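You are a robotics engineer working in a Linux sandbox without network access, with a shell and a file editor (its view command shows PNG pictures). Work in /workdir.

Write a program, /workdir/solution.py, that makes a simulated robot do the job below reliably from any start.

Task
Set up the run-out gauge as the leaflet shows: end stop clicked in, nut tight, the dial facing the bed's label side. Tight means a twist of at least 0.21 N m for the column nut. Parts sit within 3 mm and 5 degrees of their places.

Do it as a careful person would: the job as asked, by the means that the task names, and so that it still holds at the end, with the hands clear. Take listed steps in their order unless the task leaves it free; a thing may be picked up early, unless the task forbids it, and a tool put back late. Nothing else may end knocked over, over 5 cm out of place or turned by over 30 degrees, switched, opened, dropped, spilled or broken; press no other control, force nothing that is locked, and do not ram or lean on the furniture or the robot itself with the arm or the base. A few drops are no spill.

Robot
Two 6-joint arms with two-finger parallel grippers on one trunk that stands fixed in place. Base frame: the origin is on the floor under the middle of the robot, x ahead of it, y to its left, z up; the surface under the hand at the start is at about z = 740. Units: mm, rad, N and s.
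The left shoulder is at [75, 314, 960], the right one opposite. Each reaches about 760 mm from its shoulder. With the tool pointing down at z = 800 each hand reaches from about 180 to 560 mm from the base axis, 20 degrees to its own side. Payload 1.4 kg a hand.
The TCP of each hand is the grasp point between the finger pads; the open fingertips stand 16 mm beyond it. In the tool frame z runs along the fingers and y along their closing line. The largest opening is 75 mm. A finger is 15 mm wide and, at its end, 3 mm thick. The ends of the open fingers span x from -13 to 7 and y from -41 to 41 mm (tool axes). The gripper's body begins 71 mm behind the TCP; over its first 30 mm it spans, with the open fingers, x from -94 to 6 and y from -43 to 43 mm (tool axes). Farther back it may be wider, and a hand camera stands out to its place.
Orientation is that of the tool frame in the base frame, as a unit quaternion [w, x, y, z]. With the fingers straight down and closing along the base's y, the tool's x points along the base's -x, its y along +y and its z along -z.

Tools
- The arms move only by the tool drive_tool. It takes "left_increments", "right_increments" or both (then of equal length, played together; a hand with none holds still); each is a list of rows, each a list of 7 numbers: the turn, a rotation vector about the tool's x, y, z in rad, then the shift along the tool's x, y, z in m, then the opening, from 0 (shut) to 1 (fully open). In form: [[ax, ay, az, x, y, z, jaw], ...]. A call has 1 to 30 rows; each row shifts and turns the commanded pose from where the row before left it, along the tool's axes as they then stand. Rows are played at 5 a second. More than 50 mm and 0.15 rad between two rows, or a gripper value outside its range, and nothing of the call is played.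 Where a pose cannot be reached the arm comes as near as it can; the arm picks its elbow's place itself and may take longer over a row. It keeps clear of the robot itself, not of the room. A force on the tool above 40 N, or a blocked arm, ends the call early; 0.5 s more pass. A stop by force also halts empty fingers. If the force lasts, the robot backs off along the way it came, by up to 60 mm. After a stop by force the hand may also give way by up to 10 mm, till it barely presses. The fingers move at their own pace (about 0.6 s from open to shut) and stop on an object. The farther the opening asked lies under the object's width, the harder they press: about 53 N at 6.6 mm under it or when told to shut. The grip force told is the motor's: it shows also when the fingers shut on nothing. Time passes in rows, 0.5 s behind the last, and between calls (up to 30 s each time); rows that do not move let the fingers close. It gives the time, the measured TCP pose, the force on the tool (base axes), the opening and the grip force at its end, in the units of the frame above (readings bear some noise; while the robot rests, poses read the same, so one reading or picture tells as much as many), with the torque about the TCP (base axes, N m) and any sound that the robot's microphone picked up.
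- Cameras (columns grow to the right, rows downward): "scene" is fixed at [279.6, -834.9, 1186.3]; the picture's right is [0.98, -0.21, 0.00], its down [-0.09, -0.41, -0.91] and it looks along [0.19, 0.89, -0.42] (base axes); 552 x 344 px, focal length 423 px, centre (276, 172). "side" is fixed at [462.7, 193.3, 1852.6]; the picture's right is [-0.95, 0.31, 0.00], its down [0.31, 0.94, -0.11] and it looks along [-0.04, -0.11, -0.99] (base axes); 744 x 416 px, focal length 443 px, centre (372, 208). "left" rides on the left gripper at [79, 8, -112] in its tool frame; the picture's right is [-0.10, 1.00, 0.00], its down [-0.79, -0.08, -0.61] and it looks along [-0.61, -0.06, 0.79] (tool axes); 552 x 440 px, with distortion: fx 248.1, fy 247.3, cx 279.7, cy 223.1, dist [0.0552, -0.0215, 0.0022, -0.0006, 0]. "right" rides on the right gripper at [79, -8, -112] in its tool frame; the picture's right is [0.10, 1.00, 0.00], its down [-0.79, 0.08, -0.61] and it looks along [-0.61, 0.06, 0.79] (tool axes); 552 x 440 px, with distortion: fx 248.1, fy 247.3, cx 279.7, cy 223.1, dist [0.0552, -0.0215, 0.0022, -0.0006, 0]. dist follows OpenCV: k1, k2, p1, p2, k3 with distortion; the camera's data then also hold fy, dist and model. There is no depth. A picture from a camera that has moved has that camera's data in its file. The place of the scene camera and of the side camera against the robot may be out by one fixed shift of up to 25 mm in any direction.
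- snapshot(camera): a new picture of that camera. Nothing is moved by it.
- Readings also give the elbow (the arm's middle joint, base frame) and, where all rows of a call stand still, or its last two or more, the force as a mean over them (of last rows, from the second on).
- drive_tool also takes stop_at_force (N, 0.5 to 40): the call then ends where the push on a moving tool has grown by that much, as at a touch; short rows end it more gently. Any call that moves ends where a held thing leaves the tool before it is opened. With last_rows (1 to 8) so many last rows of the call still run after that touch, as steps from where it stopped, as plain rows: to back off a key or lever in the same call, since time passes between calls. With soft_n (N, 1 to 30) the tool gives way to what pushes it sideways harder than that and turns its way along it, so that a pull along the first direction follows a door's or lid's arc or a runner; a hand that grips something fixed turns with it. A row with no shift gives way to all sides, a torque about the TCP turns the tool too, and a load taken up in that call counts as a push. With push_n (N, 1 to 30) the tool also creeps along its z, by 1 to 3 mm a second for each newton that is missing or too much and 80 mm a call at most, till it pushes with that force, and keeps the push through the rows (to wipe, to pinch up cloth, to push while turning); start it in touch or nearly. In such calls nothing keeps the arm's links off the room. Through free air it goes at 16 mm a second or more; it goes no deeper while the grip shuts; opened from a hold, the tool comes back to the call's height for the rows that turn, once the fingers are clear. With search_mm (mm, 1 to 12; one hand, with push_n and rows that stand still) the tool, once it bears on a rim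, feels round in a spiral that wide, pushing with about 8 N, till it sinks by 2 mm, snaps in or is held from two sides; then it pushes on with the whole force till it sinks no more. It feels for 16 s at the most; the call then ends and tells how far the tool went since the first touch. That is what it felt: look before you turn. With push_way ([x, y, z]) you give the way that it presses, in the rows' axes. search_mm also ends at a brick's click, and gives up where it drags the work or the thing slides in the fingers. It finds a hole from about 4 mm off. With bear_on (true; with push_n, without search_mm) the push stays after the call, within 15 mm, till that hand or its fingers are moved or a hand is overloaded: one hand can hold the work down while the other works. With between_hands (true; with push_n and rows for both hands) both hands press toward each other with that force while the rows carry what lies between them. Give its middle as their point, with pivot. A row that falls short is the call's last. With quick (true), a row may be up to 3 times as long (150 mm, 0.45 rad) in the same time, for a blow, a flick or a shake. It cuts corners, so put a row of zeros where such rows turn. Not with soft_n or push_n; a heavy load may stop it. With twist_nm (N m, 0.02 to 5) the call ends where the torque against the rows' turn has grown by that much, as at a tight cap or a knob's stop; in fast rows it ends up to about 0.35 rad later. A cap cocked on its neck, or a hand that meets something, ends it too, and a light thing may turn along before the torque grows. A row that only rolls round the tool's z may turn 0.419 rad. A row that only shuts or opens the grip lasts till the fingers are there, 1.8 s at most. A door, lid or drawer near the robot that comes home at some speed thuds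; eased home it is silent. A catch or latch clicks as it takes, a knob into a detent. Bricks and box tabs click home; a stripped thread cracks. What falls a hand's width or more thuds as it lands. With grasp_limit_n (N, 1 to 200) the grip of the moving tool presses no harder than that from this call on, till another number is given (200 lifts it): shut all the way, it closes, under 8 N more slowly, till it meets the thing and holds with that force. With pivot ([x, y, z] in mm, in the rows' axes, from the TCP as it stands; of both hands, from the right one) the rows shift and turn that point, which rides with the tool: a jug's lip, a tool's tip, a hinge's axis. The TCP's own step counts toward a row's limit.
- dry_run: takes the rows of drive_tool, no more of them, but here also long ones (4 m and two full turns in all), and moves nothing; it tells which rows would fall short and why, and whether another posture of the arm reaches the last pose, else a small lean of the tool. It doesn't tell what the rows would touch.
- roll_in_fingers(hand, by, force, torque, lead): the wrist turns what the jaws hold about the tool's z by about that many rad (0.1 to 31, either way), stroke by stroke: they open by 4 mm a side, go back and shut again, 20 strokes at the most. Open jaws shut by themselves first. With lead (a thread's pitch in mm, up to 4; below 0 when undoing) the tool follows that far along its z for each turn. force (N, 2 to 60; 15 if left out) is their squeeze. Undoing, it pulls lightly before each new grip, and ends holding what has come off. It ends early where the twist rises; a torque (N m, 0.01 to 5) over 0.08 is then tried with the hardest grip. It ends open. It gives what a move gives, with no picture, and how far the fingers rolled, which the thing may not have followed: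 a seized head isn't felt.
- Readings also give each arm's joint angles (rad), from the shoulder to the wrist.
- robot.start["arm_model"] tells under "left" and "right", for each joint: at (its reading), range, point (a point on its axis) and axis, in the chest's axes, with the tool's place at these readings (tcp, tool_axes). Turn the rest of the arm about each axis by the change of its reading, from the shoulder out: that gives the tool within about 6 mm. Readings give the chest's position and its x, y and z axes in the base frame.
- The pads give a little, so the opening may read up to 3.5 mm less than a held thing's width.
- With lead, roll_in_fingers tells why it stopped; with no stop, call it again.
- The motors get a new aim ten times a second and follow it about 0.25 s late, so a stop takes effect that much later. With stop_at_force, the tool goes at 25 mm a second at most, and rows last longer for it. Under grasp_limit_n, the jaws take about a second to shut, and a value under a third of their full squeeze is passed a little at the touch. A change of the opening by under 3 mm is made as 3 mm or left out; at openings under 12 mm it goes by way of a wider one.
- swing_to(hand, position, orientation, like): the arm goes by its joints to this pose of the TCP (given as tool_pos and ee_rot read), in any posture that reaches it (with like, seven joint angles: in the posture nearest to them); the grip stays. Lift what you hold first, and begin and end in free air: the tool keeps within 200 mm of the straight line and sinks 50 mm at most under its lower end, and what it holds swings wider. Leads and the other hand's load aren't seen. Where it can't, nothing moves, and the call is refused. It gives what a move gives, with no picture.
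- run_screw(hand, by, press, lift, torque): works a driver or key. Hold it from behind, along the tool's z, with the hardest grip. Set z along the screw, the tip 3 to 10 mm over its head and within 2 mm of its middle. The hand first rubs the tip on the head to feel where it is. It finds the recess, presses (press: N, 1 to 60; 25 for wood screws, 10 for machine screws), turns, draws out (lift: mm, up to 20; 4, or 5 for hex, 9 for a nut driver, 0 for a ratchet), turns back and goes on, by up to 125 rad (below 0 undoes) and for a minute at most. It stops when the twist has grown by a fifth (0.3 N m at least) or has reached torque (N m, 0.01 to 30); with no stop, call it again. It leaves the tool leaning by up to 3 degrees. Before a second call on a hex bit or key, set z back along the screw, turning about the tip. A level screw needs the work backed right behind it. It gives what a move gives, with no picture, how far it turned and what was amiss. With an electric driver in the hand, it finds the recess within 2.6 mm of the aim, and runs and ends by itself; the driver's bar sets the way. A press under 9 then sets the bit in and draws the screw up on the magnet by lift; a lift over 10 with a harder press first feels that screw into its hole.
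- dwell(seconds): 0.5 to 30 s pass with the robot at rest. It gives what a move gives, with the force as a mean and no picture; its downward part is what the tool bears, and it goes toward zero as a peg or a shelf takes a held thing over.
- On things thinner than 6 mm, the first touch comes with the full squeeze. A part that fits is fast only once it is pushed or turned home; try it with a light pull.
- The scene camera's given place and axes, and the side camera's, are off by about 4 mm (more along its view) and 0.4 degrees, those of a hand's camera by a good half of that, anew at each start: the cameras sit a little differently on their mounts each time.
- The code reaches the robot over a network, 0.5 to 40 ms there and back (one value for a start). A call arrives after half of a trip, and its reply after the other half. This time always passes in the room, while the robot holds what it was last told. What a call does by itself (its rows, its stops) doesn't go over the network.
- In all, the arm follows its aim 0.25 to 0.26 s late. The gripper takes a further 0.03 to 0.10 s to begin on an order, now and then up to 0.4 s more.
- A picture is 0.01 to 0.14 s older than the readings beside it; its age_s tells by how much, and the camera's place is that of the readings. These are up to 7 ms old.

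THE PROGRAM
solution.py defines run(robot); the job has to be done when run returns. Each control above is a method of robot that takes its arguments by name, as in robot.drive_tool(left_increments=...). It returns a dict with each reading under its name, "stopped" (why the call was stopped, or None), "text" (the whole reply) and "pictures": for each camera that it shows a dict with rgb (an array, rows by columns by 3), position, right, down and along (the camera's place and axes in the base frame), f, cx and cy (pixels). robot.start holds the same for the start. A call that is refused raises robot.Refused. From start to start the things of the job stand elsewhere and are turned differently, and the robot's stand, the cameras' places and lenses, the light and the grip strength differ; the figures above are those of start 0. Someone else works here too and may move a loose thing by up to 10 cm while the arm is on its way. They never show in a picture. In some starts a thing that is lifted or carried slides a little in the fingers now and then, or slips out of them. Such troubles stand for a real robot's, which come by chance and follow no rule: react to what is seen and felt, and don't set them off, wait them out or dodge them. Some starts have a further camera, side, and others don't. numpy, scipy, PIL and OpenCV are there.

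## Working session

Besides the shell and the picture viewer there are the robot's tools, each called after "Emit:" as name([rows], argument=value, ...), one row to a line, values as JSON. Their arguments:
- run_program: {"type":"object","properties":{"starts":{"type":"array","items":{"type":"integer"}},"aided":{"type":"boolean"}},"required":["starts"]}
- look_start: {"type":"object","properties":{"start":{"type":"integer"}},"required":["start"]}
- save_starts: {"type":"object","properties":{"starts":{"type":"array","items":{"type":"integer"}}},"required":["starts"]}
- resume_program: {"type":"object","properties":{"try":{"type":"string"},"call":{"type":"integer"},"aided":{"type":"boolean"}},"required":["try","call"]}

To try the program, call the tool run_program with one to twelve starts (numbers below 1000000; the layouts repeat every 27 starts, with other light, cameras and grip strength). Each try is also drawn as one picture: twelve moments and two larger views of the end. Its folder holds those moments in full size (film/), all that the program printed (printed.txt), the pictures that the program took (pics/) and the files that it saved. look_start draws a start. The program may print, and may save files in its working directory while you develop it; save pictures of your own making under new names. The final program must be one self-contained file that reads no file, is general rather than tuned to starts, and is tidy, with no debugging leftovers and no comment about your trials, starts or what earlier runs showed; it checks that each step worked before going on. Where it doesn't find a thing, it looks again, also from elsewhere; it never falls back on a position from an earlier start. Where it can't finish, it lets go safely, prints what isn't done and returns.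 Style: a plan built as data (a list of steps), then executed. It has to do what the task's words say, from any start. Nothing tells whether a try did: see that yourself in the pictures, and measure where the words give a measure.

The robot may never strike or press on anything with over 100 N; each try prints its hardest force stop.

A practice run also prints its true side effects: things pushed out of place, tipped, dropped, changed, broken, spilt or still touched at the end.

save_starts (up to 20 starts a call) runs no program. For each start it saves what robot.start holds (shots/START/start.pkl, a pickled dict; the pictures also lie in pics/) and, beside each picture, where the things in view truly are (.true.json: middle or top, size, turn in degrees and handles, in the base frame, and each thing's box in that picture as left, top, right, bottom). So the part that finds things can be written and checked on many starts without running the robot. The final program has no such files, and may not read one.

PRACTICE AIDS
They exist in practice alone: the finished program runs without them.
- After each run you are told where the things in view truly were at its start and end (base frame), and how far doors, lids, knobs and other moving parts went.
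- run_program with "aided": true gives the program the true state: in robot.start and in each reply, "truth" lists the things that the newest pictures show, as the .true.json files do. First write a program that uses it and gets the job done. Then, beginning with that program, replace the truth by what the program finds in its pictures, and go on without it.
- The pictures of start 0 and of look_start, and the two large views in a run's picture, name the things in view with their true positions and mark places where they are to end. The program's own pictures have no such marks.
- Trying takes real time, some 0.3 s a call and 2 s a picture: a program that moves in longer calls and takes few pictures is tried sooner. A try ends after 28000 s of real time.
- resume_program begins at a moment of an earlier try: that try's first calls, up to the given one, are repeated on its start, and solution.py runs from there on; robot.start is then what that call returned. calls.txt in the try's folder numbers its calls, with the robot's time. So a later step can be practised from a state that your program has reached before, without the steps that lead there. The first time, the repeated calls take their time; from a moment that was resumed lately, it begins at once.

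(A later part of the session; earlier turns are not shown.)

Emit:
run_program(starts=[19])

```text
start 19: the program ran to its end; ended at 162 s after 175 calls; force stops 0; side effects: none; picture: runs/008_start19/film.png
truly, at the start (base frame, mm): gauge bed middle [435.0, -2.0, 763.0], turned -79.0 degrees; roller stand middle [283.0, 239.0, 760.0], turned -16.0 degrees; roller stand middle [467.0, 349.0, 760.0], turned 118.0 degrees; steel roller middle [400.0, 224.0, 775.0], turned -87.0 degrees; steel roller middle [446.0, 227.0, 775.0], turned -87.0 degrees; steel roller middle [492.0, 229.0, 775.0], turned -87.0 degrees; steel roller middle [538.0, 231.0, 775.0], turned -87.0 degrees; square column middle [456.0, -315.0, 808.0], turned -121.0 degrees; test bar middle [294.0, -22.0, 764.0], turned -86.0 degrees; dial arm middle [238.0, -209.0, 747.0], turned -7.0 degrees; small dial indicator middle [330.0, -431.0, 749.0], turned -27.0 degrees; brass end stop middle [488.0, -262.0, 805.0], turned -121.0 degrees; column nut middle [263.0, -370.0, 747.0], turned -176.0 degrees; nylon bar rest middle [294.0, -22.0, 753.0], turned -86.0 degrees; nylon gauge holder middle [456.0, -315.0, 761.0], turned -121.0 degrees; nylon roller holder middle [469.0, 228.0, 760.0], turned -87.0 degrees
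truly, at the end (base frame, mm): gauge bed middle [435.0, -2.0, 763.0], turned -79.0 degrees; roller stand middle [283.0, 239.0, 760.0], turned -16.0 degrees; roller stand middle [467.0, 349.0, 760.0], turned 118.0 degrees; steel roller middle [400.0, 224.0, 775.0], turned -87.0 degrees; steel roller middle [446.0, 227.0, 775.0], turned -87.0 degrees; steel roller middle [492.0, 229.0, 775.0], turned -87.0 degrees; steel roller middle [538.0, 231.0, 775.0], turned -87.0 degrees; square column middle [456.0, -315.0, 808.0], turned -121.0 degrees; test bar middle [294.0, -22.0, 764.0], turned -86.0 degrees; dial arm middle [238.0, -209.0, 747.0], turned -7.0 degrees; small dial indicator middle [330.0, -431.0, 749.0], turned -27.0 degrees; brass end stop middle [488.0, -262.0, 805.0], turned -121.0 degrees; column nut middle [263.0, -370.0, 747.0], turned -176.0 degrees; nylon roller holder middle [469.0, 228.0, 760.0], turned -87.0 degrees; nylon gauge holder middle [456.0, -315.0, 761.0], turned -121.0 degrees; long spacer middle [322.0, -541.0, 751.0], turned -91.0 degrees
6  0.59  0.25 -0.04 -0.33]
dither 4 [-0.77 -0.03 -1.73  0.29  0.18 -0.34] [-0.37 -1.63 -0.33  0.21  0.19 -0.48]
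dither 4 [-2.04 -1.21  0.49  0.27  0.07 -0.33] [ 0.76 -0.01  2.49  0.06 -0.26 -0.26]
dither 4 [-0.74 -1.6   3.57  0.1  -0.27 -0.37] [ 0.56 -2.2   4.47  0.1  -0.41 -0.49]
dither 4 [ 1.12 -2.87  6.53  0.05 -0.52 -0.38] [ 0.92 -1.77  4.63  0.06 -0.48 -0.36]
time: 141.3
left_tool_pos: [559.9, 440.0, 761.3]
left_ee_rot: [0.253, -0.167, 0.952, 0.045]
left_contact_force: [1.6, -0.5, 2.4]
left_torque: [0.0, 0.05, 0.05]
left_grip_width: 0.0
left_finger_force: 35.9
left_joint angles: [-0.265, 0.888, 0.0, 1.484, 0.251, 1.613, 0.07]
left_elbow: [277.0, 359.0, 1125.9]
right_tool_pos: [306.2, -295.2, 947.6]
right_ee_rot: [0.177, -0.014, 0.984, 0.012]
right_contact_force: [0.8, -0.2, 0.2]
right_torque: [0.0, -0.01, 0.0]
right_grip_width: 74.9
right_finger_force: 0.1
right_joint angles: [0.007, -0.257, 0.0, 2.175, 0.867, 1.546, -0.017]
right_elbow: [13.0, -300.1, 1214.9]
left joints allow a turn about the tool's z of: [2.094, -1.92]
chest position: [0.0, 0.2, 960.0]
chest axes: [[1.0, 0.0, 0.0], [0.0, 1.0, 0.0001], [0.0, -0.0001, 1.0]]
stopped in row 10 (left hand): the force on the tool changed by as much as was asked; the commanded pose now lies on the row's line, as far along as the tool got
-1 [559.3, 440.0, 761.4] [-0.7, -0.3, 1.0] [0.0, -0.04, 0.03] None
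-1 [559.3, 440.0, 761.3] [-0.5, -0.8, 1.8] [0.01, -0.01, 0.0] None
-2 [559.2, 440.1, 761.2] [-0.7, 0.2, 1.6] [0.0, 0.0, 0.01] None
-2 [559.2, 440.1, 761.0] [-1.6, 0.4, 4.4] [0.01, 0.02, 0.0] None
-2 [559.3, 439.9, 760.9] [-0.2, -0.8, 3.3] [-0.02, 0.06, 0.01] None
-2 [559.2, 440.1, 760.6] [-2.7, -0.7, 4.8] [0.01, 0.01, -0.02] None
-2 [559.2, 440.1, 760.5] [-2.1, -0.6, 5.4] [0.03, 0.04, -0.01] None
-2 [559.2, 440.1, 760.3] [-2.5, -0.7, 4.5] [0.0, 0.08, -0.01] None
2 [559.2, 440.1, 760.4] [-2.3, -0.8, 4.8] [0.02, 0.07, 0.0] None
2 [559.2, 440.1, 760.6] [-2.7, -1.1, 4.8] [0.0, 0.09, 0.01] None
2 [559.3, 440.0, 760.7] [-2.3, -0.6, 5.6] [-0.03, 0.06, 0.0] None
2 [559.3, 440.0, 760.9] [-0.9, 0.0, 4.5] [-0.01, 0.08, 0.0] None
2 [559.3, 440.0, 761.1] [-1.5, -0.3, 3.0] [0.05, 0.02, 0.01] None
2 [559.3, 440.5, 761.0] [-0.2, 0.1, 2.1] [-0.01, 0.09, -0.02] None
2 [559.4, 440.1, 761.2] [-0.3, 0.4, 0.8] [0.01, 0.06, 0.04] None
2 [559.4, 440.2, 761.3] [0.2, 0.2, 0.3] [-0.01, 0.02, 0.0] None
2 [559.4, 440.1, 761.5] [0.2, 0.9, -1.0] [0.01, -0.02, 0.02] None
2 [558.2, 440.2, 762.2] [0.7, -0.3, -0.5] [0.0, -0.05, -0.01] None
```

```bash
cd /workdir; ls -la . dev v runs
```

```text
.:
total 48
drwxr-xr-x  8 agent agent 4096 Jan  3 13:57 .
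drwxr-xr-x 22 root  root  4096 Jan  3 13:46 ..
drwxr-xr-x  2 agent agent 4096 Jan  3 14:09 dev
drwxr-xr-x  2 agent agent 4096 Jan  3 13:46 pics
drwxr-xr-x  8 agent agent 4096 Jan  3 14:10 runs
drwxr-xr-x 42 agent agent 4096 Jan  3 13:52 shots
-rw-r--r--  1 agent agent 6601 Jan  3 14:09 solution.py
drwxr-xr-x  3 agent agent 4096 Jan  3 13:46 start0
-rw-r--r--  1 agent agent  461 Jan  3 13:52 tools_truth.py
drwxr-xr-x  2 agent agent 4096 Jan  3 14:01 v

dev:
total 192
drwxr-xr-x 2 agent agent  4096 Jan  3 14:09 .
drwxr-xr-x 8 agent agent  4096 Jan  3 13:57 ..
-rw-r--r-- 1 agent agent  2166 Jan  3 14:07 armfit.py
-rw-r--r-- 1 agent agent 10308 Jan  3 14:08 ba.py
-rw-r--r-- 1 agent agent 10305 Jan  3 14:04 ba1.pkl
-rw-r--r-- 1 agent agent   561 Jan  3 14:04 ba1.py
-rw-r--r-- 1 agent agent   527 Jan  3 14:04 ba2.py
-rw-r--r-- 1 agent agent 14955 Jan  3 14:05 ba3.pkl
-rw-r--r-- 1 agent agent  1127 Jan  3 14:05 ba3.py
-rw-r--r-- 1 agent agent 14992 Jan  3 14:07 ba4.pkl
-rw-r--r-- 1 agent agent   755 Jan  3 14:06 ba4.py
-rw-r--r-- 1 agent agent   545 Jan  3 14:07 ba5.py
-rw-r--r-- 1 agent agent 15073 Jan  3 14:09 ba6.pkl
-rw-r--r-- 1 agent agent  1262 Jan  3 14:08 ba6.py
-rw-r--r-- 1 agent agent   661 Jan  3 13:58 e1.py
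-rw-r--r-- 1 agent agent  2049 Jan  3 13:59 e2.py
-rw-r--r-- 1 agent agent  1889 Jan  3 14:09 e3.py
-rw-r--r-- 1 agent agent  2341 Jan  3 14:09 geo.json
-rw-r--r-- 1 agent agent  3694 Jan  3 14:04 geo.py
-rw-r--r-- 1 agent agent  2406 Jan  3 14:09 harness.py
-rw-r--r-- 1 agent agent  2306 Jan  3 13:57 kin.py
-rw-r--r-- 1 agent agent   785 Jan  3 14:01 mont.py
-rw-r--r-- 1 agent agent 39458 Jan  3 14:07 poses19.pkl
-rw-r--r-- 1 agent agent  8629 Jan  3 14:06 vis.py

runs:
total 32
drwxr-xr-x 8 agent agent 4096 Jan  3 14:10 .
drwxr-xr-x 8 agent agent 4096 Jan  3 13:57 ..
drwxr-xr-x 3 agent agent 4096 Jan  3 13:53 003_start1
drwxr-xr-x 4 agent agent 4096 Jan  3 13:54 004_start0
drwxr-xr-x 4 agent agent 4096 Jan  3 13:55 005_start0
drwxr-xr-x 4 agent agent 4096 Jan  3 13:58 006_start0
drwxr-xr-x 4 agent agent 4096 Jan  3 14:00 007_start19
drwxr-xr-x 4 agent agent 4096 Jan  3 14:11 008_start19

v:
total 24896
drwxr-xr-x 2 agent agent    4096 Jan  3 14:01 .
drwxr-xr-x 8 agent agent    4096 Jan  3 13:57 ..
-rw-r--r-- 1 agent agent 3065271 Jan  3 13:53 m_a.png
-rw-r--r-- 1 agent agent 3175249 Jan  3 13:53 m_b.png
-rw-r--r-- 1 agent agent 3028387 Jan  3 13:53 m_c.png
-rw-r--r-- 1 agent agent 3350630 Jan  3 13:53 m_s.png
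-rw-r--r-- 1 agent agent 1377706 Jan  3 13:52 s0_left.png
-rw-r--r-- 1 agent agent 1232481 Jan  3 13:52 s0_right.png
-rw-r--r-- 1 agent agent 1174528 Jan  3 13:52 s0_scene.png
-rw-r--r-- 1 agent agent 2052155 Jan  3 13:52 s0_side.png
-rw-r--r-- 1 agent agent 3049815 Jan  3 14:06 t.png
-rw-r--r-- 1 agent agent 2047300 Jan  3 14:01 t1.png
-rw-r--r-- 1 agent agent 1907592 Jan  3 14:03 t2.png
```

```bash
cd /workdir; cat dev/kin.py dev/harness.py dev/e3.py
```

```text
import numpy as np
from scipy.spatial.transform import Rotation as Rot
np.set_printoptions(precision=2,suppress=True,linewidth=200)
def q2R(q): return Rot.from_quat([q[1],q[2],q[3],q[0]]).as_matrix()
def R2q(R):
    q=Rot.from_matrix(R).as_quat(); return [float(q[3]),float(q[0]),float(q[1]),float(q[2])]
DOWN=np.diag([-1.,1,-1])
def Rx(a): c,s=np.cos(a),np.sin(a); return np.array([[1,0,0],[0,c,-s],[0,s,c]])
def Ry(a): c,s=np.cos(a),np.sin(a); return np.array([[c,0,s],[0,1,0],[-s,0,c]])
def Rz(a): c,s=np.cos(a),np.sin(a); return np.array([[c,-s,0],[s,c,0],[0,0,1]])
D=np.pi/180
def T(R=None,p=(0,0,0)):
    M=np.eye(4); M[:3,3]=p
    if R is not None: M[:3,:3]=R
    return M
SG={'left':-1,'right':1}
BASE={'left':np.array([60,300,960.]),'right':np.array([60,-300,960.])}
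LO=np.array([-2.583,-1.536,0.035,-1.536,0.035,-2.059]); HI=np.array([3.019,2.059,3.054,1.536,3.107,2.059])
def frames(h,q):
    s=SG[h]; H=np.pi/2
    F=[T(Rz(s*q[0]),BASE[h])]
    F.append(F[-1]@T(Ry(q[1]),(20,0,0)))
    F.append(F[-1]@T(Ry(q[2]-H),(0,0,264)))
    F.append(F[-1]@T(Ry(q[3]-H),(245,0,60)))
    F.append(F[-1]@T(Rx(-s*(q[4]-H)),(0,0,-74)))
    F.append(F[-1]@T(Rz(-s*q[5]),(0,0,0)))
    F.append(F[-1]@T(DOWN,(-44,0,-166.3)))
    return F
def fk(h,q): return frames(h,q)[-1]
def ik(h,M):
    s=SG[h]; H=np.pi/2
    w=(M@[-44,0,-166.3,1])[:3]-BASE[h]
    a=np.arctan2(w[1],w[0]); E=Rz(-a)@M[:3,:3]@DOWN
    b=np.arcsin(np.clip(-E[1,2],-1,1)); th=np.arctan2(E[0,2],E[2,2]); c=np.arctan2(E[1,0],E[1,1])
    r=np.hypot(w[0],w[1])-20+74*np.sin(th); z=w[2]+74*np.cos(th)
    L1,L2=264,np.hypot(245,60); d=np.hypot(r,z)
    k=(d*d-L1*L1-L2*L2)/(2*L1*L2)
    if abs(k)>1: return None
    e=np.arccos(k); q2=np.arctan2(r,z)-np.arctan2(L2*np.sin(e),L1+L2*np.cos(e)); q3=e+np.arctan2(60,245)
    return np.array([s*a,q2,q3,th-q2-(q3-H)+H,H-s*b,-s*c])
def margin(h,M):
    q=ik(h,M)
    if q is None: return -1
    lo=LO.copy(); lo[2]=0.24
    return min((q-lo).min(),(HI-q).min())
def tool(az,tilt,p):
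    """closing axis level; az = heading of the lean, tilt from vertical (deg)"""
    return T(Rz(az*D)@Ry(-tilt*D)@DOWN,p)
def joints(r,h): return np.array(r[h+'_joint angles'])[[0,1,3,4,5,6]]
def pose(r,h): return T(q2R(r[h+'_ee_rot']),r[h+'_tool_pos'])
CAM={'left':np.array([79,8,-112.]),'right':np.array([79,-8,-112.])}
import pickle, time
class Dev:
    def __init__(s,robot):
        s.robot=robot; s.r=robot.start; s.log=[]; s.jaw={'left':1.,'right':1.}
    def q(s,h): return joints(s.r,h)
    def pose(s,h): return pose(s.r,h)
    def play(s,h,poses,jaw=None,start=None,**kw):
        if jaw is not None: s.jaw[h]=jaw
        M=s.pose(h) if start is None else start; rows=[]
        for N in poses:
            d=np.linalg.inv(M)@N; M=N
            rows.append([float(x) for x in (*Rot.from_matrix(d[:3,:3]).as_rotvec(),*(d[:3,3]/1000),s.jaw[h])])
        for i in range(0,len(rows),30):
            s.r=s.robot.drive_tool(**{h+'_increments':rows[i:i+30]},**kw)
            if s.r['stopped']: print('STOP',s.r['stopped']); break
        return s.r
    def line(s,h,M,step=35,jaw=None,n=None,**kw):
        A=s.pose(h); rv=Rot.from_matrix(A[:3,:3].T@M[:3,:3]).as_rotvec(); d=M[:3,3]-A[:3,3]
        n=n or int(max(1,np.ceil(np.linalg.norm(d)/step),np.ceil(np.linalg.norm(rv)/0.13)))
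        return s.play(h,[T(A[:3,:3]@Rot.from_rotvec(rv*k/n).as_matrix(),A[:3,3]+d*k/n) for k in range(1,n+1)],jaw,**kw)
    def swing(s,h,M,jaw=None):
        a=ik(h,s.pose(h)); b=ik(h,M)
        if a is None: a=s.q(h)
        if margin(h,M)<0.02: print('unreachable',M[:3,3]); return None
        for n in range(1,200):
            P=[fk(h,a+(b-a)*k/n) for k in range(n+1)]
            if all(np.linalg.norm(A[:3,3]-B[:3,3])<42 and Rot.from_matrix(A[:3,:3].T@B[:3,:3]).magnitude()<0.14 for A,B in zip(P,P[1:])): break
        return s.play(h,P[1:],jaw)
    def err(s,h,M):
        A=s.pose(h); return np.r_[A[:3,3]-M[:3,3],Rot.from_matrix(A[:3,:3]@M[:3,:3].T).as_rotvec()/D]
    def snap(s,c,tag=''):
        p=s.robot.snapshot(camera=c)
        s.log.append(dict(cam=c,pic=p['pictures'][c],r={k:v for k,v in s.r.items() if k not in('pictures','text','truth','arm_model')},tag=tag,truth=p.get('truth')))
        return p['pictures'][c]
    def save(s): pickle.dump(s.log,open('log.pkl','wb'))
def look_pose(target,az,tilt,dist,up=22):
    """tool pose whose camera sees target 'up' degrees off the tool's z"""
    R=Rz(az*D)@Ry(-tilt*D)@DOWN
    return T(R,np.array(target,float)-R@(np.array([79,0,-112.])+dist*np.array([-np.sin(up*D),0,np.cos(up*D)])))
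def aim(h,target,az,tilt,dist,up=22,roll=0):
    R=Rz(az*D)@Ry(-tilt*D)@DOWN@Rz(roll*D)
    return T(R,np.array(target,float)-R@(CAM[h]+dist*np.array([-np.sin(up*D),0,np.cos(up*D)])))
def run(robot):
    d=Dev(robot)
    # gripper from the side
    for az in (0,-90):
        d.swing('right',tool(30,20,[300,-250,950]))
        d.swing('left',tool(az,0,[330,80,900]),0.3)
        for a,t,dist,tz in ((90,60,230,940),(90,60,175,900),(60,60,230,940)):
            M=aim('right',[350,80,tz],a,t,dist,22)
            if d.swing('right',M): d.snap('right','grip')
    d.swing('right',tool(0,20,[300,-300,950]))
    h='left'; M=tool(-20,35,[520,120,860]); d.swing(h,M,0); print('arrive',d.err(h,M))
    R=M[:3,:3]
    for ax in range(3):
        for step,n in ((.5,10),(-.5,20),(.5,10)):
            out=[]
            for k in range(n):
                v=np.eye(3)[ax]*step; M[:3,3]+=v
                d.r=robot.drive_tool(left_increments=[[0,0,0,*map(float,R.T@v/1000),0]])
                out.append(d.err(h,M))
            out=np.array(out); print('axis',ax,'step',step,'err',out[:,ax],'other max',np.abs(np.delete(out,ax,1)).max(0))
    # dither
    for amp in (2,4):
      for k in range(4):
        v=np.random.randn(3)*2; M[:3,3]+=v
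        d.r=robot.drive_tool(left_increments=[[0,0,0,*map(float,R.T@v/1000),0]]); e0=d.err(h,M)
        w=np.array([1,1,1.]); pos=[w*amp*(-.72)**i for i in range(8)]+[w*0]; prev=w*0; rows=[]
        for p in pos: rows.append([0,0,0,*map(float,R.T@(p-prev)/1000),0]); prev=p
        d.r=robot.drive_tool(left_increments=rows); print('dither',amp,e0,d.err(h,M))
    # press on the table
    M=tool(20,30,[560,440,790]); d.swing(h,tool(20,30,[560,440,860])); d.line(h,M); R=M[:3,:3]
    d.r=robot.drive_tool(left_increments=[[0,0,0,*map(float,R.T@[0,0,-.005]),0]]*10,stop_at_force=8); print(d.r['text'])
    for v in [-1]*2+[-2]*6+[2]*10:
        d.r=robot.drive_tool(left_increments=[[0,0,0,*map(float,R.T@[0,0,v/1000]),0]]+[[0.]*7]*2); print(v,d.r['left_tool_pos'],d.r['left_contact_force'],d.r['left_torque'],d.r['stopped'])
    d.save()
```

```bash
cd /workdir; cat dev/vis.py dev/geo.py; cat dev/geo.json
```

```text
import cv2
def unit(v): return v/np.linalg.norm(v,axis=-1,keepdims=True)
def apply(M,P): return P@M[:3,:3].T+M[:3,3]
def inv(M): return T(M[:3,:3].T,-M[:3,:3].T@M[:3,3])
def expm(x): return T(cv2.Rodrigues(np.array(x[3:6],float))[0],x[:3])
def logm(M): return np.r_[M[:3,3],Rot.from_matrix(M[:3,:3]).as_rotvec()]
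def outline(w,h,r,step=2.):
    """points and outward normals round a w x h rectangle with corner radius r"""
    P,N=[],[]
    for k in range(4):
        a,b=((w,h),(h,w))[k%2]; R=Rz(k*np.pi/2)
        n=int((b-2*r)/step+0.37)
        for t in (np.arange(n)+.5)/max(n,1)-.5: P.append(R@[a/2,t*(b-2*r),0]); N.append(R[:,0])
        n=int(r*np.pi/2/step*1.3+0.63)
        for t in (np.arange(n)+.5)/max(n,1)*np.pi/2:
            d=np.array([np.cos(t),np.sin(t),0]); P.append(R@(d*r+[a/2-r,b/2-r,0])); N.append(R@d)
    return np.array(P),np.array(N)
Z=np.array([0,0,1.])
class Shape:
    def __init__(s,step=2.):
        s.step=step; s.solids=[]; s.e=[]; s.posts=[]
    def _edge(s,M,P,n1,n2,keep=False):
        n1,n2=np.broadcast_to(n1,P.shape),np.broadcast_to(n2,P.shape)
        s.e.append(np.c_[apply(M,P),n1@M[:3,:3].T,n2@M[:3,:3].T,np.full(len(P),keep)])
    def block(s,w,h,z0,z1,r=0,x=0,y=0,M=None,foot=True):
        M=(np.eye(4) if M is None else M)@T(None,(x,y,0))
        P,N=outline(w,h,r,s.step)
        s._edge(M,P+z1*Z,N,Z)
        if foot: s._edge(M,P+z0*Z,N,-Z)
        n=max(1,int((z1-z0)/s.step+0.37)); zs=(z0+(np.arange(n)+.5)/n*(z1-z0))[:,None]*Z
        for i,j in ((1,1),(-1,1),(-1,-1),(1,-1)):
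            c=np.array([i*(w/2-r),j*(h/2-r),0])
            if r<2.5: s._edge(M,c+r*.707*np.array([i,j,0])+zs,[i,0,0],[0,j,0])
            else: s.posts.append(np.c_[apply(M,c+zs),np.tile(np.r_[M[:3,2],r,M[:3,0]*i,M[:3,1]*j],(n,1))])
        a=np.arange(0,2*np.pi,np.pi/2 if r<2.5 else np.pi/4 if r<min(w,h)/3 else np.pi/10)
        N=np.r_[np.c_[np.cos(a),np.sin(a),0*a],[Z,-Z]]
        d=np.r_[(np.abs(N[:-2,:2])@[w/2-r,h/2-r])+r,z1,-z0]
        N=N@M[:3,:3].T; s.solids.append(np.c_[N,d+N@M[:3,3]])
        return s
    def rod(s,d,z0,z1,**k): return s.block(d,d,z0,z1,d/2,**k) if d>=5 else s.thin(d,z0,z1,**k)
    def thin(s,d,z0,z1,x=0,y=0,M=None,foot=True):
        M=(np.eye(4) if M is None else M)@T(None,(x,y,0)); n=int((z1-z0)/s.step+0.37)
        zs=(z0+(np.arange(n)+.5)/n*(z1-z0))[:,None]*Z
        for i in (1,-1):
            for j in (1,-1): s.posts.append(np.c_[apply(M,zs),np.tile(np.r_[M[:3,2],d/2,M[:3,0]*i,M[:3,1]*j],(n,1))])
        return s
    def mark(s,w,h,z,r=0,x=0,y=0,M=None):
        M=(np.eye(4) if M is None else M)@T(None,(x,y,0)); P,N=outline(w,h,r,s.step*.75)
        s._edge(M,P+z*Z,-N,Z,True); return s
    def inside(s,P,grow=0.):
        return np.any([(P@S[:,:3].T-S[:,3]<grow).all(1) for S in s.solids],0)
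    def done(s,mask=None):
        e=np.vstack(s.e); P,a,b=e[:,:3],e[:,3:6],e[:,6:9]
        q=[s.inside(P+.7*(i*a+j*b)) for i,j in ((1,-1),(-1,1),(1,1))]
        keep=(e[:,9]>0)|((q[0]==q[1])&~q[2])|((q[0]!=q[1])&q[2])
        s.keep=keep if mask is None else mask
        s.edges=e[s.keep]; s.posts=np.vstack(s.posts) if len(s.posts) else np.zeros((0,13))
        return s
    def samples(s,eye):
        """edge points, tangents, facing flag for an eye (shape's frame)"""
        e=s.edges; v=unit(eye-e[:,:3]); fa,fb=(e[:,3:6]*v).sum(1),(e[:,6:9]*v).sum(1)
        ok=np.where(e[:,9]>0,fb>.12,np.maximum(fa,fb)>.03)
        P,Tn,OK=[e[:,:3]],[np.cross(e[:,3:6],e[:,6:9])],[ok]
        p=s.posts; ax,r=p[:,3:6],p[:,6:7]; v=eye-p[:,:3]; v-=(v*ax).sum(1,keepdims=True)*ax
        L=np.maximum(np.linalg.norm(v,axis=1,keepdims=True),r*1.01); v=v/L; c=r/L
        for sg in (1,-1):
            n=c*v+sg*np.sqrt(1-c*c)*np.cross(ax,v)
            P.append(p[:,:3]+r*n); Tn.append(ax*sg); OK.append(((n*p[:,7:10]).sum(1)>=0)&((n*p[:,10:13]).sum(1)>0))
        return np.vstack(P),np.vstack(Tn),np.concatenate(OK)
    def hides(s,eye,P,grow=-.35):
        hid=np.zeros(len(P),bool)
        for S in s.solids:
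            a=S[:,:3]@eye-S[:,3]-grow; b=P@S[:,:3].T-S[:,3]-grow
            t=a/np.where(np.abs(a-b)<1e-9,1e-9,a-b)
            lo=np.where(a>b,t,0).max(1); hi=np.where(a<b,t,1).min(1)
            hid|=np.maximum(lo,0)<np.minimum(hi,1)
        return hid
class View:
    def __init__(s,pic):
        s.rgb=pic['rgb']; s.img=s.rgb.astype('f4'); s.f=np.array([pic['f'],pic.get('fy',pic['f'])]); s.c=np.array([pic['cx'],pic['cy']])
        s.k=np.array(pic.get('dist',[0]*5),float)
        U,_,V=np.linalg.svd(np.array([pic['right'],pic['down'],pic['along']]).T); s.told=T(U@V,pic['position']); s.pose=s.told.copy()
    def project(s,Q):
        z=np.maximum(Q[...,2:3],5); p=np.clip(Q[...,:2]/z,-1.6,1.6); x,y=p[...,0],p[...,1]; r=x*x+y*y; k=s.k
        g=1+r*(k[0]+r*k[1])
        return np.stack([x*g+2*k[2]*x*y+k[3]*(r+2*x*x),y*g+k[2]*(r+2*y*y)+2*k[3]*x*y],-1)*s.f+s.c
    def ray(s,uv):
        K=np.array([[s.f[0],0,s.c[0]],[0,s.f[1],s.c[1]],[0,0,1]])
        p=cv2.undistortPoints(np.array(uv,float).reshape(-1,1,2),K,s.k).reshape(-1,2)
        return np.c_[p,np.ones(len(p))]
    def at(s,uv,img=None):
        return cv2.remap(s.img if img is None else img,uv.astype('f4'),None,cv2.INTER_CUBIC,borderMode=cv2.BORDER_REPLICATE)
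    def normals(s,Q,Tq):
        uv=s.project(Q); t=s.project(Q+.2*Tq)-uv; L=np.linalg.norm(t,axis=1)
        return uv,np.c_[t[:,1],-t[:,0]]/np.maximum(L,1e-9)[:,None],L*Q[:,2]/s.f[0]/.2
    def steps(s,uv,n,R):
        """offsets along n of colour steps, and their strength (0 where none)"""
        t=np.arange(-R-1.5,R+1.51,.5); tan=np.c_[-n[:,1],n[:,0]]
        pr=sum(s.at(uv[:,None]+n[:,None]*t[:,None]+k*tan[:,None]) for k in (-.8,0,.8))/3
        g=pr[:,2:]-pr[:,:-2]; m=g.mean(-1); g=np.sqrt(m*m+1.5*((g-m[...,None])**2).sum(-1))
        a,b,c=g[:,:-2],g[:,1:-1],g[:,2:]; peak=(b>=a)&(b>c)
        off=t[2:-2]+.25*(a-c)/np.minimum(a-2*b+c,-1e-6)
        return np.where(peak,off,99),np.where(peak,b,0)
def visible(view,C,shape,M,others):
    eye=apply(inv(M),C[:3,3]); P,Tn,ok=shape.samples(eye); X=inv(C)@M
    Q=apply(X,P); uv,n,L=view.normals(Q,Tn@X[:3,:3].T); h,w=view.rgb.shape[:2]
    ok&=(Q[:,2]>20)&(uv[:,0]>3)&(uv[:,0]<w-4)&(uv[:,1]>3)&(uv[:,1]<h-4)&(L>.25)
    i=np.flatnonzero(ok)
    i=i[~shape.hides(eye,P[i])]
    for S,N,g in others:
        if len(i): K=inv(N); i=i[~S.hides(apply(K,C[:3,3]),apply(K@M,P[i]),g)]
    return i,P[i],Q[i],uv[i],n[i],L[i]
def overlay(view,C,items,k=3,box=None,gamma=.75,extra=()):
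    im=cv2.resize((255*(view.rgb[...,::-1]/255.)**gamma).astype('u1'),None,fx=k,fy=k,interpolation=cv2.INTER_CUBIC); allp=[]
    for S,M in items:
        i,P,Q,uv,n,L=visible(view,C,S,M,[(a,b,-.35) for a,b in items if b is not M]+list(extra)); allp.append(uv)
        for p in (uv+.5)*k-.5: cv2.circle(im,(int(p[0]*8),int(p[1]*8)),7,(0,0,255) ,-1,cv2.LINE_AA,3)
    if box is not None: im=im[int(box[1]*k):int(box[3]*k),int(box[0]*k):int(box[2]*k)]
    return im
def edge_fields(view):
    """thin edges as doubled-angle vectors, at three blurs"""
    if not hasattr(view,'fields'):
        im=cv2.GaussianBlur(view.img,(0,0),.7); m=im.mean(-1,keepdims=True); im=np.dstack([m,1.2*(im-m)])
        gx,gy=cv2.Sobel(im,-1,1,0)/8,cv2.Sobel(im,-1,0,1)/8
        a,b=(gx*gx-gy*gy).sum(-1),2*(gx*gy).sum(-1); g2=np.hypot(a,b)+1e-6; g=np.sqrt(g2)
        ridge=np.maximum(g-cv2.GaussianBlur(g,(0,0),2.),0); w=ridge**2/(ridge**2+2.**2)
        f=np.dstack([w*a/g2,w*b/g2]); view.fields={s:cv2.GaussianBlur(f,(0,0),s)*np.hypot(1,s) for s in (.7,1.5,3)}
    return view.fields
def search(view,uv,n,J2,cov,rng,count=2500):
    """best shift x ~ N(0,cov) such that uv + J2 x lies on edges"""
    F=edge_fields(view); d=np.c_[n[:,0]**2-n[:,1]**2,2*n[:,0]*n[:,1]].astype('f4')
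    w,V=np.linalg.eigh(cov); A=V*np.sqrt(np.maximum(w,0)); B=(J2@A).reshape(-1,len(w))
    U,s,Vt=np.linalg.svd(B,full_matrices=False); s=s/np.sqrt(len(uv)); k=max(1,int((s>.3).sum())); s=s[:k]; A=A@Vt[:k].T; B=(B@Vt[:k].T).astype('f4')
    def score(z,blur):
        p=(z.astype('f4')@B.T).reshape(len(z),-1,2)+uv.astype('f4')
        return np.einsum('kni,ni->k',cv2.remap(F[blur],p,None,cv2.INTER_LINEAR),d)/len(uv)-.004*(z*z).sum(1)
    z=rng.standard_normal((count,k))*1.2; z[0]=0; keep=40
    for blur,jit in ((3,0),(3,2.),(1.5,1.5),(1.5,1.),(.7,.7),(.7,.4)):
        if jit: z=np.r_[z,np.repeat(z,15,0)+rng.standard_normal((15*len(z),k))*np.minimum(jit/s,.5)]
        sc=score(z,blur); o=np.argsort(-sc)[:keep]; z=z[o]; keep=max(15,keep-5)
    return A@z[0],sc[o[0]]
def jac2(v,Q):
    z=Q[:,2]; J=np.zeros((len(Q),2,3)); J[:,0,0]=v.f[0]/z; J[:,1,1]=v.f[1]/z; J[:,:,2]=-v.f*Q[:,:2]/(z*z)[:,None]; return J
# parametric models for dimension fitting (dev)
AX=T(Ry(np.pi/2))   # local z -> x
def m_bed(p):
    s=Shape(2.5).block(p['L'],p['W'],0,p['t'],p['r']); s.step=1.5
    s.block(p['sw'],p['sw'],p['t'],p['sh'],p['sr'],y=p['sy'],foot=False).mark(p['hw'],p['hw'],p['sh'],y=p['sy'])
    for i in (1,-1):
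        for j in (1,-1): s.rod(p['pd'],p['t'],p['ph'],x=i*p['px'],y=p['cy']+j*p['py'],foot=False)
    s.mark(p['ed'],p['ed'],p['t'],p['ed']/2,x=p['ex'],y=p['ey']).mark(p['lw'],p['lh'],p['t'],y=p['ly'])
    return s
def m_stand(p):
    s=Shape(1.5).block(p['w'],p['l'],0,p['b'])
    for i in (1,-1):
        x=i*(p['w']-p['t'])/2
        s.block(p['t'],p['l'],p['b']-1,p['nz'],x=x).block(p['t'],2*p['n0'],p['nz']-1,p['h'],x=x)
        for j in (1,-1): s.block(p['t'],p['l']/2-p['n1'],p['nz']-1,p['h'],x=x,y=j*(p['l']/2+p['n1'])/2)
        s.mark(p['hd'],p['hd'],p['b'],p['hd']/2,y=i*p['hy'])
    return s
def add_roller(s,p,y,z):
    M=T(None,(0,y,z))@AX
    return s.rod(p['D'],-p['ww']/2,p['ww']/2,M=M).rod(p['d'],-p['al']/2,p['al']/2,M=M)
def m_rack(p):
    s=Shape(2.).block(p['w'],p['l'],0,p['b'],p['r'])
    ys=[-69,-23,23,69]; e=[-p['wl']/2]+[y+k*p['nw']/2 for y in ys for k in (-1,1)]+[p['wl']/2]
    for i in (1,-1):
        x=i*(p['wo']+p['wi'])/2; t=p['wo']-p['wi']
        s.block(t,p['wl'],p['b']-1,p['z']-p['d']/2,x=x)
        for a,b in zip(e[::2],e[1::2]): s.block(t,b-a,p['b'],p['h'],x=x,y=(a+b)/2)
    s.step=1.5
    for y in ys: add_roller(s,p,y,p['z'])
    return s
def m_holder(p):
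    s=Shape(2.5).block(p['l'],p['w'],0,p['h'],p['r']).mark(p['hd'],p['hd'],p['h'],p['hd']/2,x=p['hx']); s.step=1.5
    s.block(p['cw'],p['cw'],p['h']-1,p['c1']).block(p['tw'],p['tw'],p['c1']-1,p['c2']).rod(p['sd'],p['c2']-1,p['c3'])
    s.rod(p['ed'],p['h']-1,p['e1'],x=p['ex'])
    return s
def m_arm(p):
    return Shape(1.5).block(p['w'],p['l'],0,p['h'],p['r']).mark(p['sq'],p['sq'],p['h'],y=p['sy']).mark(p['hd'],p['hd'],p['h'],p['hd']/2,y=p['hy'])
def m_nut(p): return Shape(1.5).rod(p['d'],0,p['h']).mark(p['hd'],p['hd'],p['h'],p['hd']/2)
def m_dial(p):
    M=T(Rx(np.pi/2),(0,0,p['z']))  # local z -> -y
    return Shape(1.5).rod(p['D'],0,p['h']).rod(p['d1'],26,p['z1'],M=M).rod(p['d2'],p['z1']-1,p['z2'],M=M).rod(p['d3'],p['z2']-1,p['z3'],M=M)
def m_rest(p):
    s=Shape(2.).block(p['l'],p['w'],0,p['b'],p['r'])
    for i in (1,-1):
        s.block(p['t'],p['pw'],p['b']-1,p['z']-p['d']/2,x=i*p['x'])
        for j in (1,-1): s.block(p['t'],(p['pw']-p['nw'])/2,p['b'],p['h'],x=i*p['x'],y=j*(p['pw']+p['nw'])/4)
    s.step=2.5
    return s.rod(p['d'],-p['L']/2,p['L']/2,M=T(None,(0,0,p['z']))@AX)
GEO=dict(
 bed=(m_bed,dict(L=290,W=124,t=16,r=6,sw=34,sh=46,sr=3,sy=36,hw=15,pd=8,ph=26,px=76,cy=-22,py=19,ed=10.5,ex=-129,ey=-22,lw=57,lh=14,ly=-52)),
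 stand=(m_stand,dict(w=27,l=58,b=14,t=7,nz=31,h=41,n0=12.5,n1=21.5,hd=9.5,hy=19)),
 rack=(m_rack,dict(w=60,l=184,b=12,r=5,wl=170,nw=9,wo=13.5,wi=7.5,z=35,h=41,d=8,D=32,ww=12,al=40)),
 holder=(m_holder,dict(l=168,w=56,h=42,r=5,hd=9,hx=58,cw=19,c1=91,tw=13,c2=104,sd=8,c3=121,ed=15,e1=100,ex=-62)),
 arm=(m_arm,dict(w=26,l=86,h=14,r=4,sq=14,sy=29,hd=9,hy=-29)),
 nut=(m_nut,dict(d=28,h=14,hd=9)),
 dial=(m_dial,dict(D=55,h=18,z=9,d1=14,z1=35,d2=8,z2=56,d3=4,z3=71.5)),
 rest=(m_rest,dict(l=156,w=44,b=6,r=3,t=12,pw=44,x=70,nw=10,h=26,z=24,d=9,L=240)))
def truth_poses(tr):
    N={'gauge bed':'bed','roller stand':'stand','nylon roller holder':'rack','nylon gauge holder':'holder','dial arm':'arm','column nut':'nut','small dial indicator':'dial','nylon bar rest':'rest'}
    out=[]
    for t in tr:
        if t['name'] in N:
            k=N[t['name']]; M=T(Rz(t['yaw']*D),t['centre'][:2]+[740])
            out.append([k,M])
    return out
{"bed": {"L": 290, "W": 124.08301199862457, "t": 16.46684776858215, "r": 5.288393203910959, "sw": 34.02995428818904, "sh": 44.0928852388637, "sr": 3.2838220076023026, "sy": 36.152202553983976, "hw": 14.126240976478481, "pd": 7.887576933561262, "ph": 26.37876005362024, "px": 75.18652485374672, "cy": -21.89070518633896, "py": 19.02597446524824, "ed": 10.053178883241879, "ex": -128.59719793295366, "ey": -22.232199085042907, "lw": 56.53318583942116, "lh": 13.333979645376683, "ly": -51.7258260667231}, "stand": {"w": 26.849874585749177, "l": 57.12062308736337, "b": 14.361292236065424, "t": 6.119512523083173, "nz": 30.22053608639987, "h": 40.1444901469197, "n0": 12.156538854769133, "n1": 20.88170696613714, "hd": 8.032229256878054, "hy": 18.99037371307887}, "rack": {"w": 60.37176908954361, "l": 184.62096707833018, "b": 10.517023299450889, "r": 4.73472496380028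, "wl": 176.31505546644328, "nw": 8.899795749398747, "wo": 13.438889027411687, "wi": 7.296513521111216, "z": 33.95973488989211, "h": 40.185042423440805, "d": 7.738407259881614, "D": 32.35398267059121, "ww": 14.16818782040481, "al": 39.680832974069794}, "holder": {"l": 168.15918191204017, "w": 56.26146510166757, "h": 40.52110804036486, "r": 4.6225607172651095, "hd": 7.3227355472592395, "hx": 54.38753533981002, "cw": 18.804906028719124, "c1": 89.16220155428088, "tw": 11.889830972470277, "c2": 100.57390707478714, "sd": 6.492976212138347, "c3": 120.05362520477973, "ed": 14.619927976617634, "e1": 98.45357039748211, "ex": -62.02504590607906}, "arm": {"w": 25.985471075617877, "l": 86.01406397969683, "h": 12.531813512612212, "r": 5.543944986449197, "sq": 12.13448238377495, "sy": 28.945004214700987, "hd": 8.040036527598637, "hy": -29.02994684062445}, "nut": {"d": 27.82355323153787, "h": 12.817554337907005, "hd": 8.445912814633319}, "dial": {"D": 54.68332223267481, "h": 16.222124543550265, "z": 9.503492459102286, "d1": 15.144480853890537, "z1": 33.74336237702717, "d2": 7.9564703632846605, "z2": 55.19791693430808, "d3": 4.333459767358509, "z3": 72.06179646852515}, "rest": {"l": 156.69610418137793, "w": 44.240135321817725, "b": 4.287354260017385, "r": 2.766960453178782, "t": 12.191621994872538, "pw": 42.12705345473845, "x": 68.16051533146877, "nw": 9.174248588100138, "h": 24.953212847675502, "z": 23.371538352623336, "d": 9.002908822027777, "L": 238.76640994538886}}
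```

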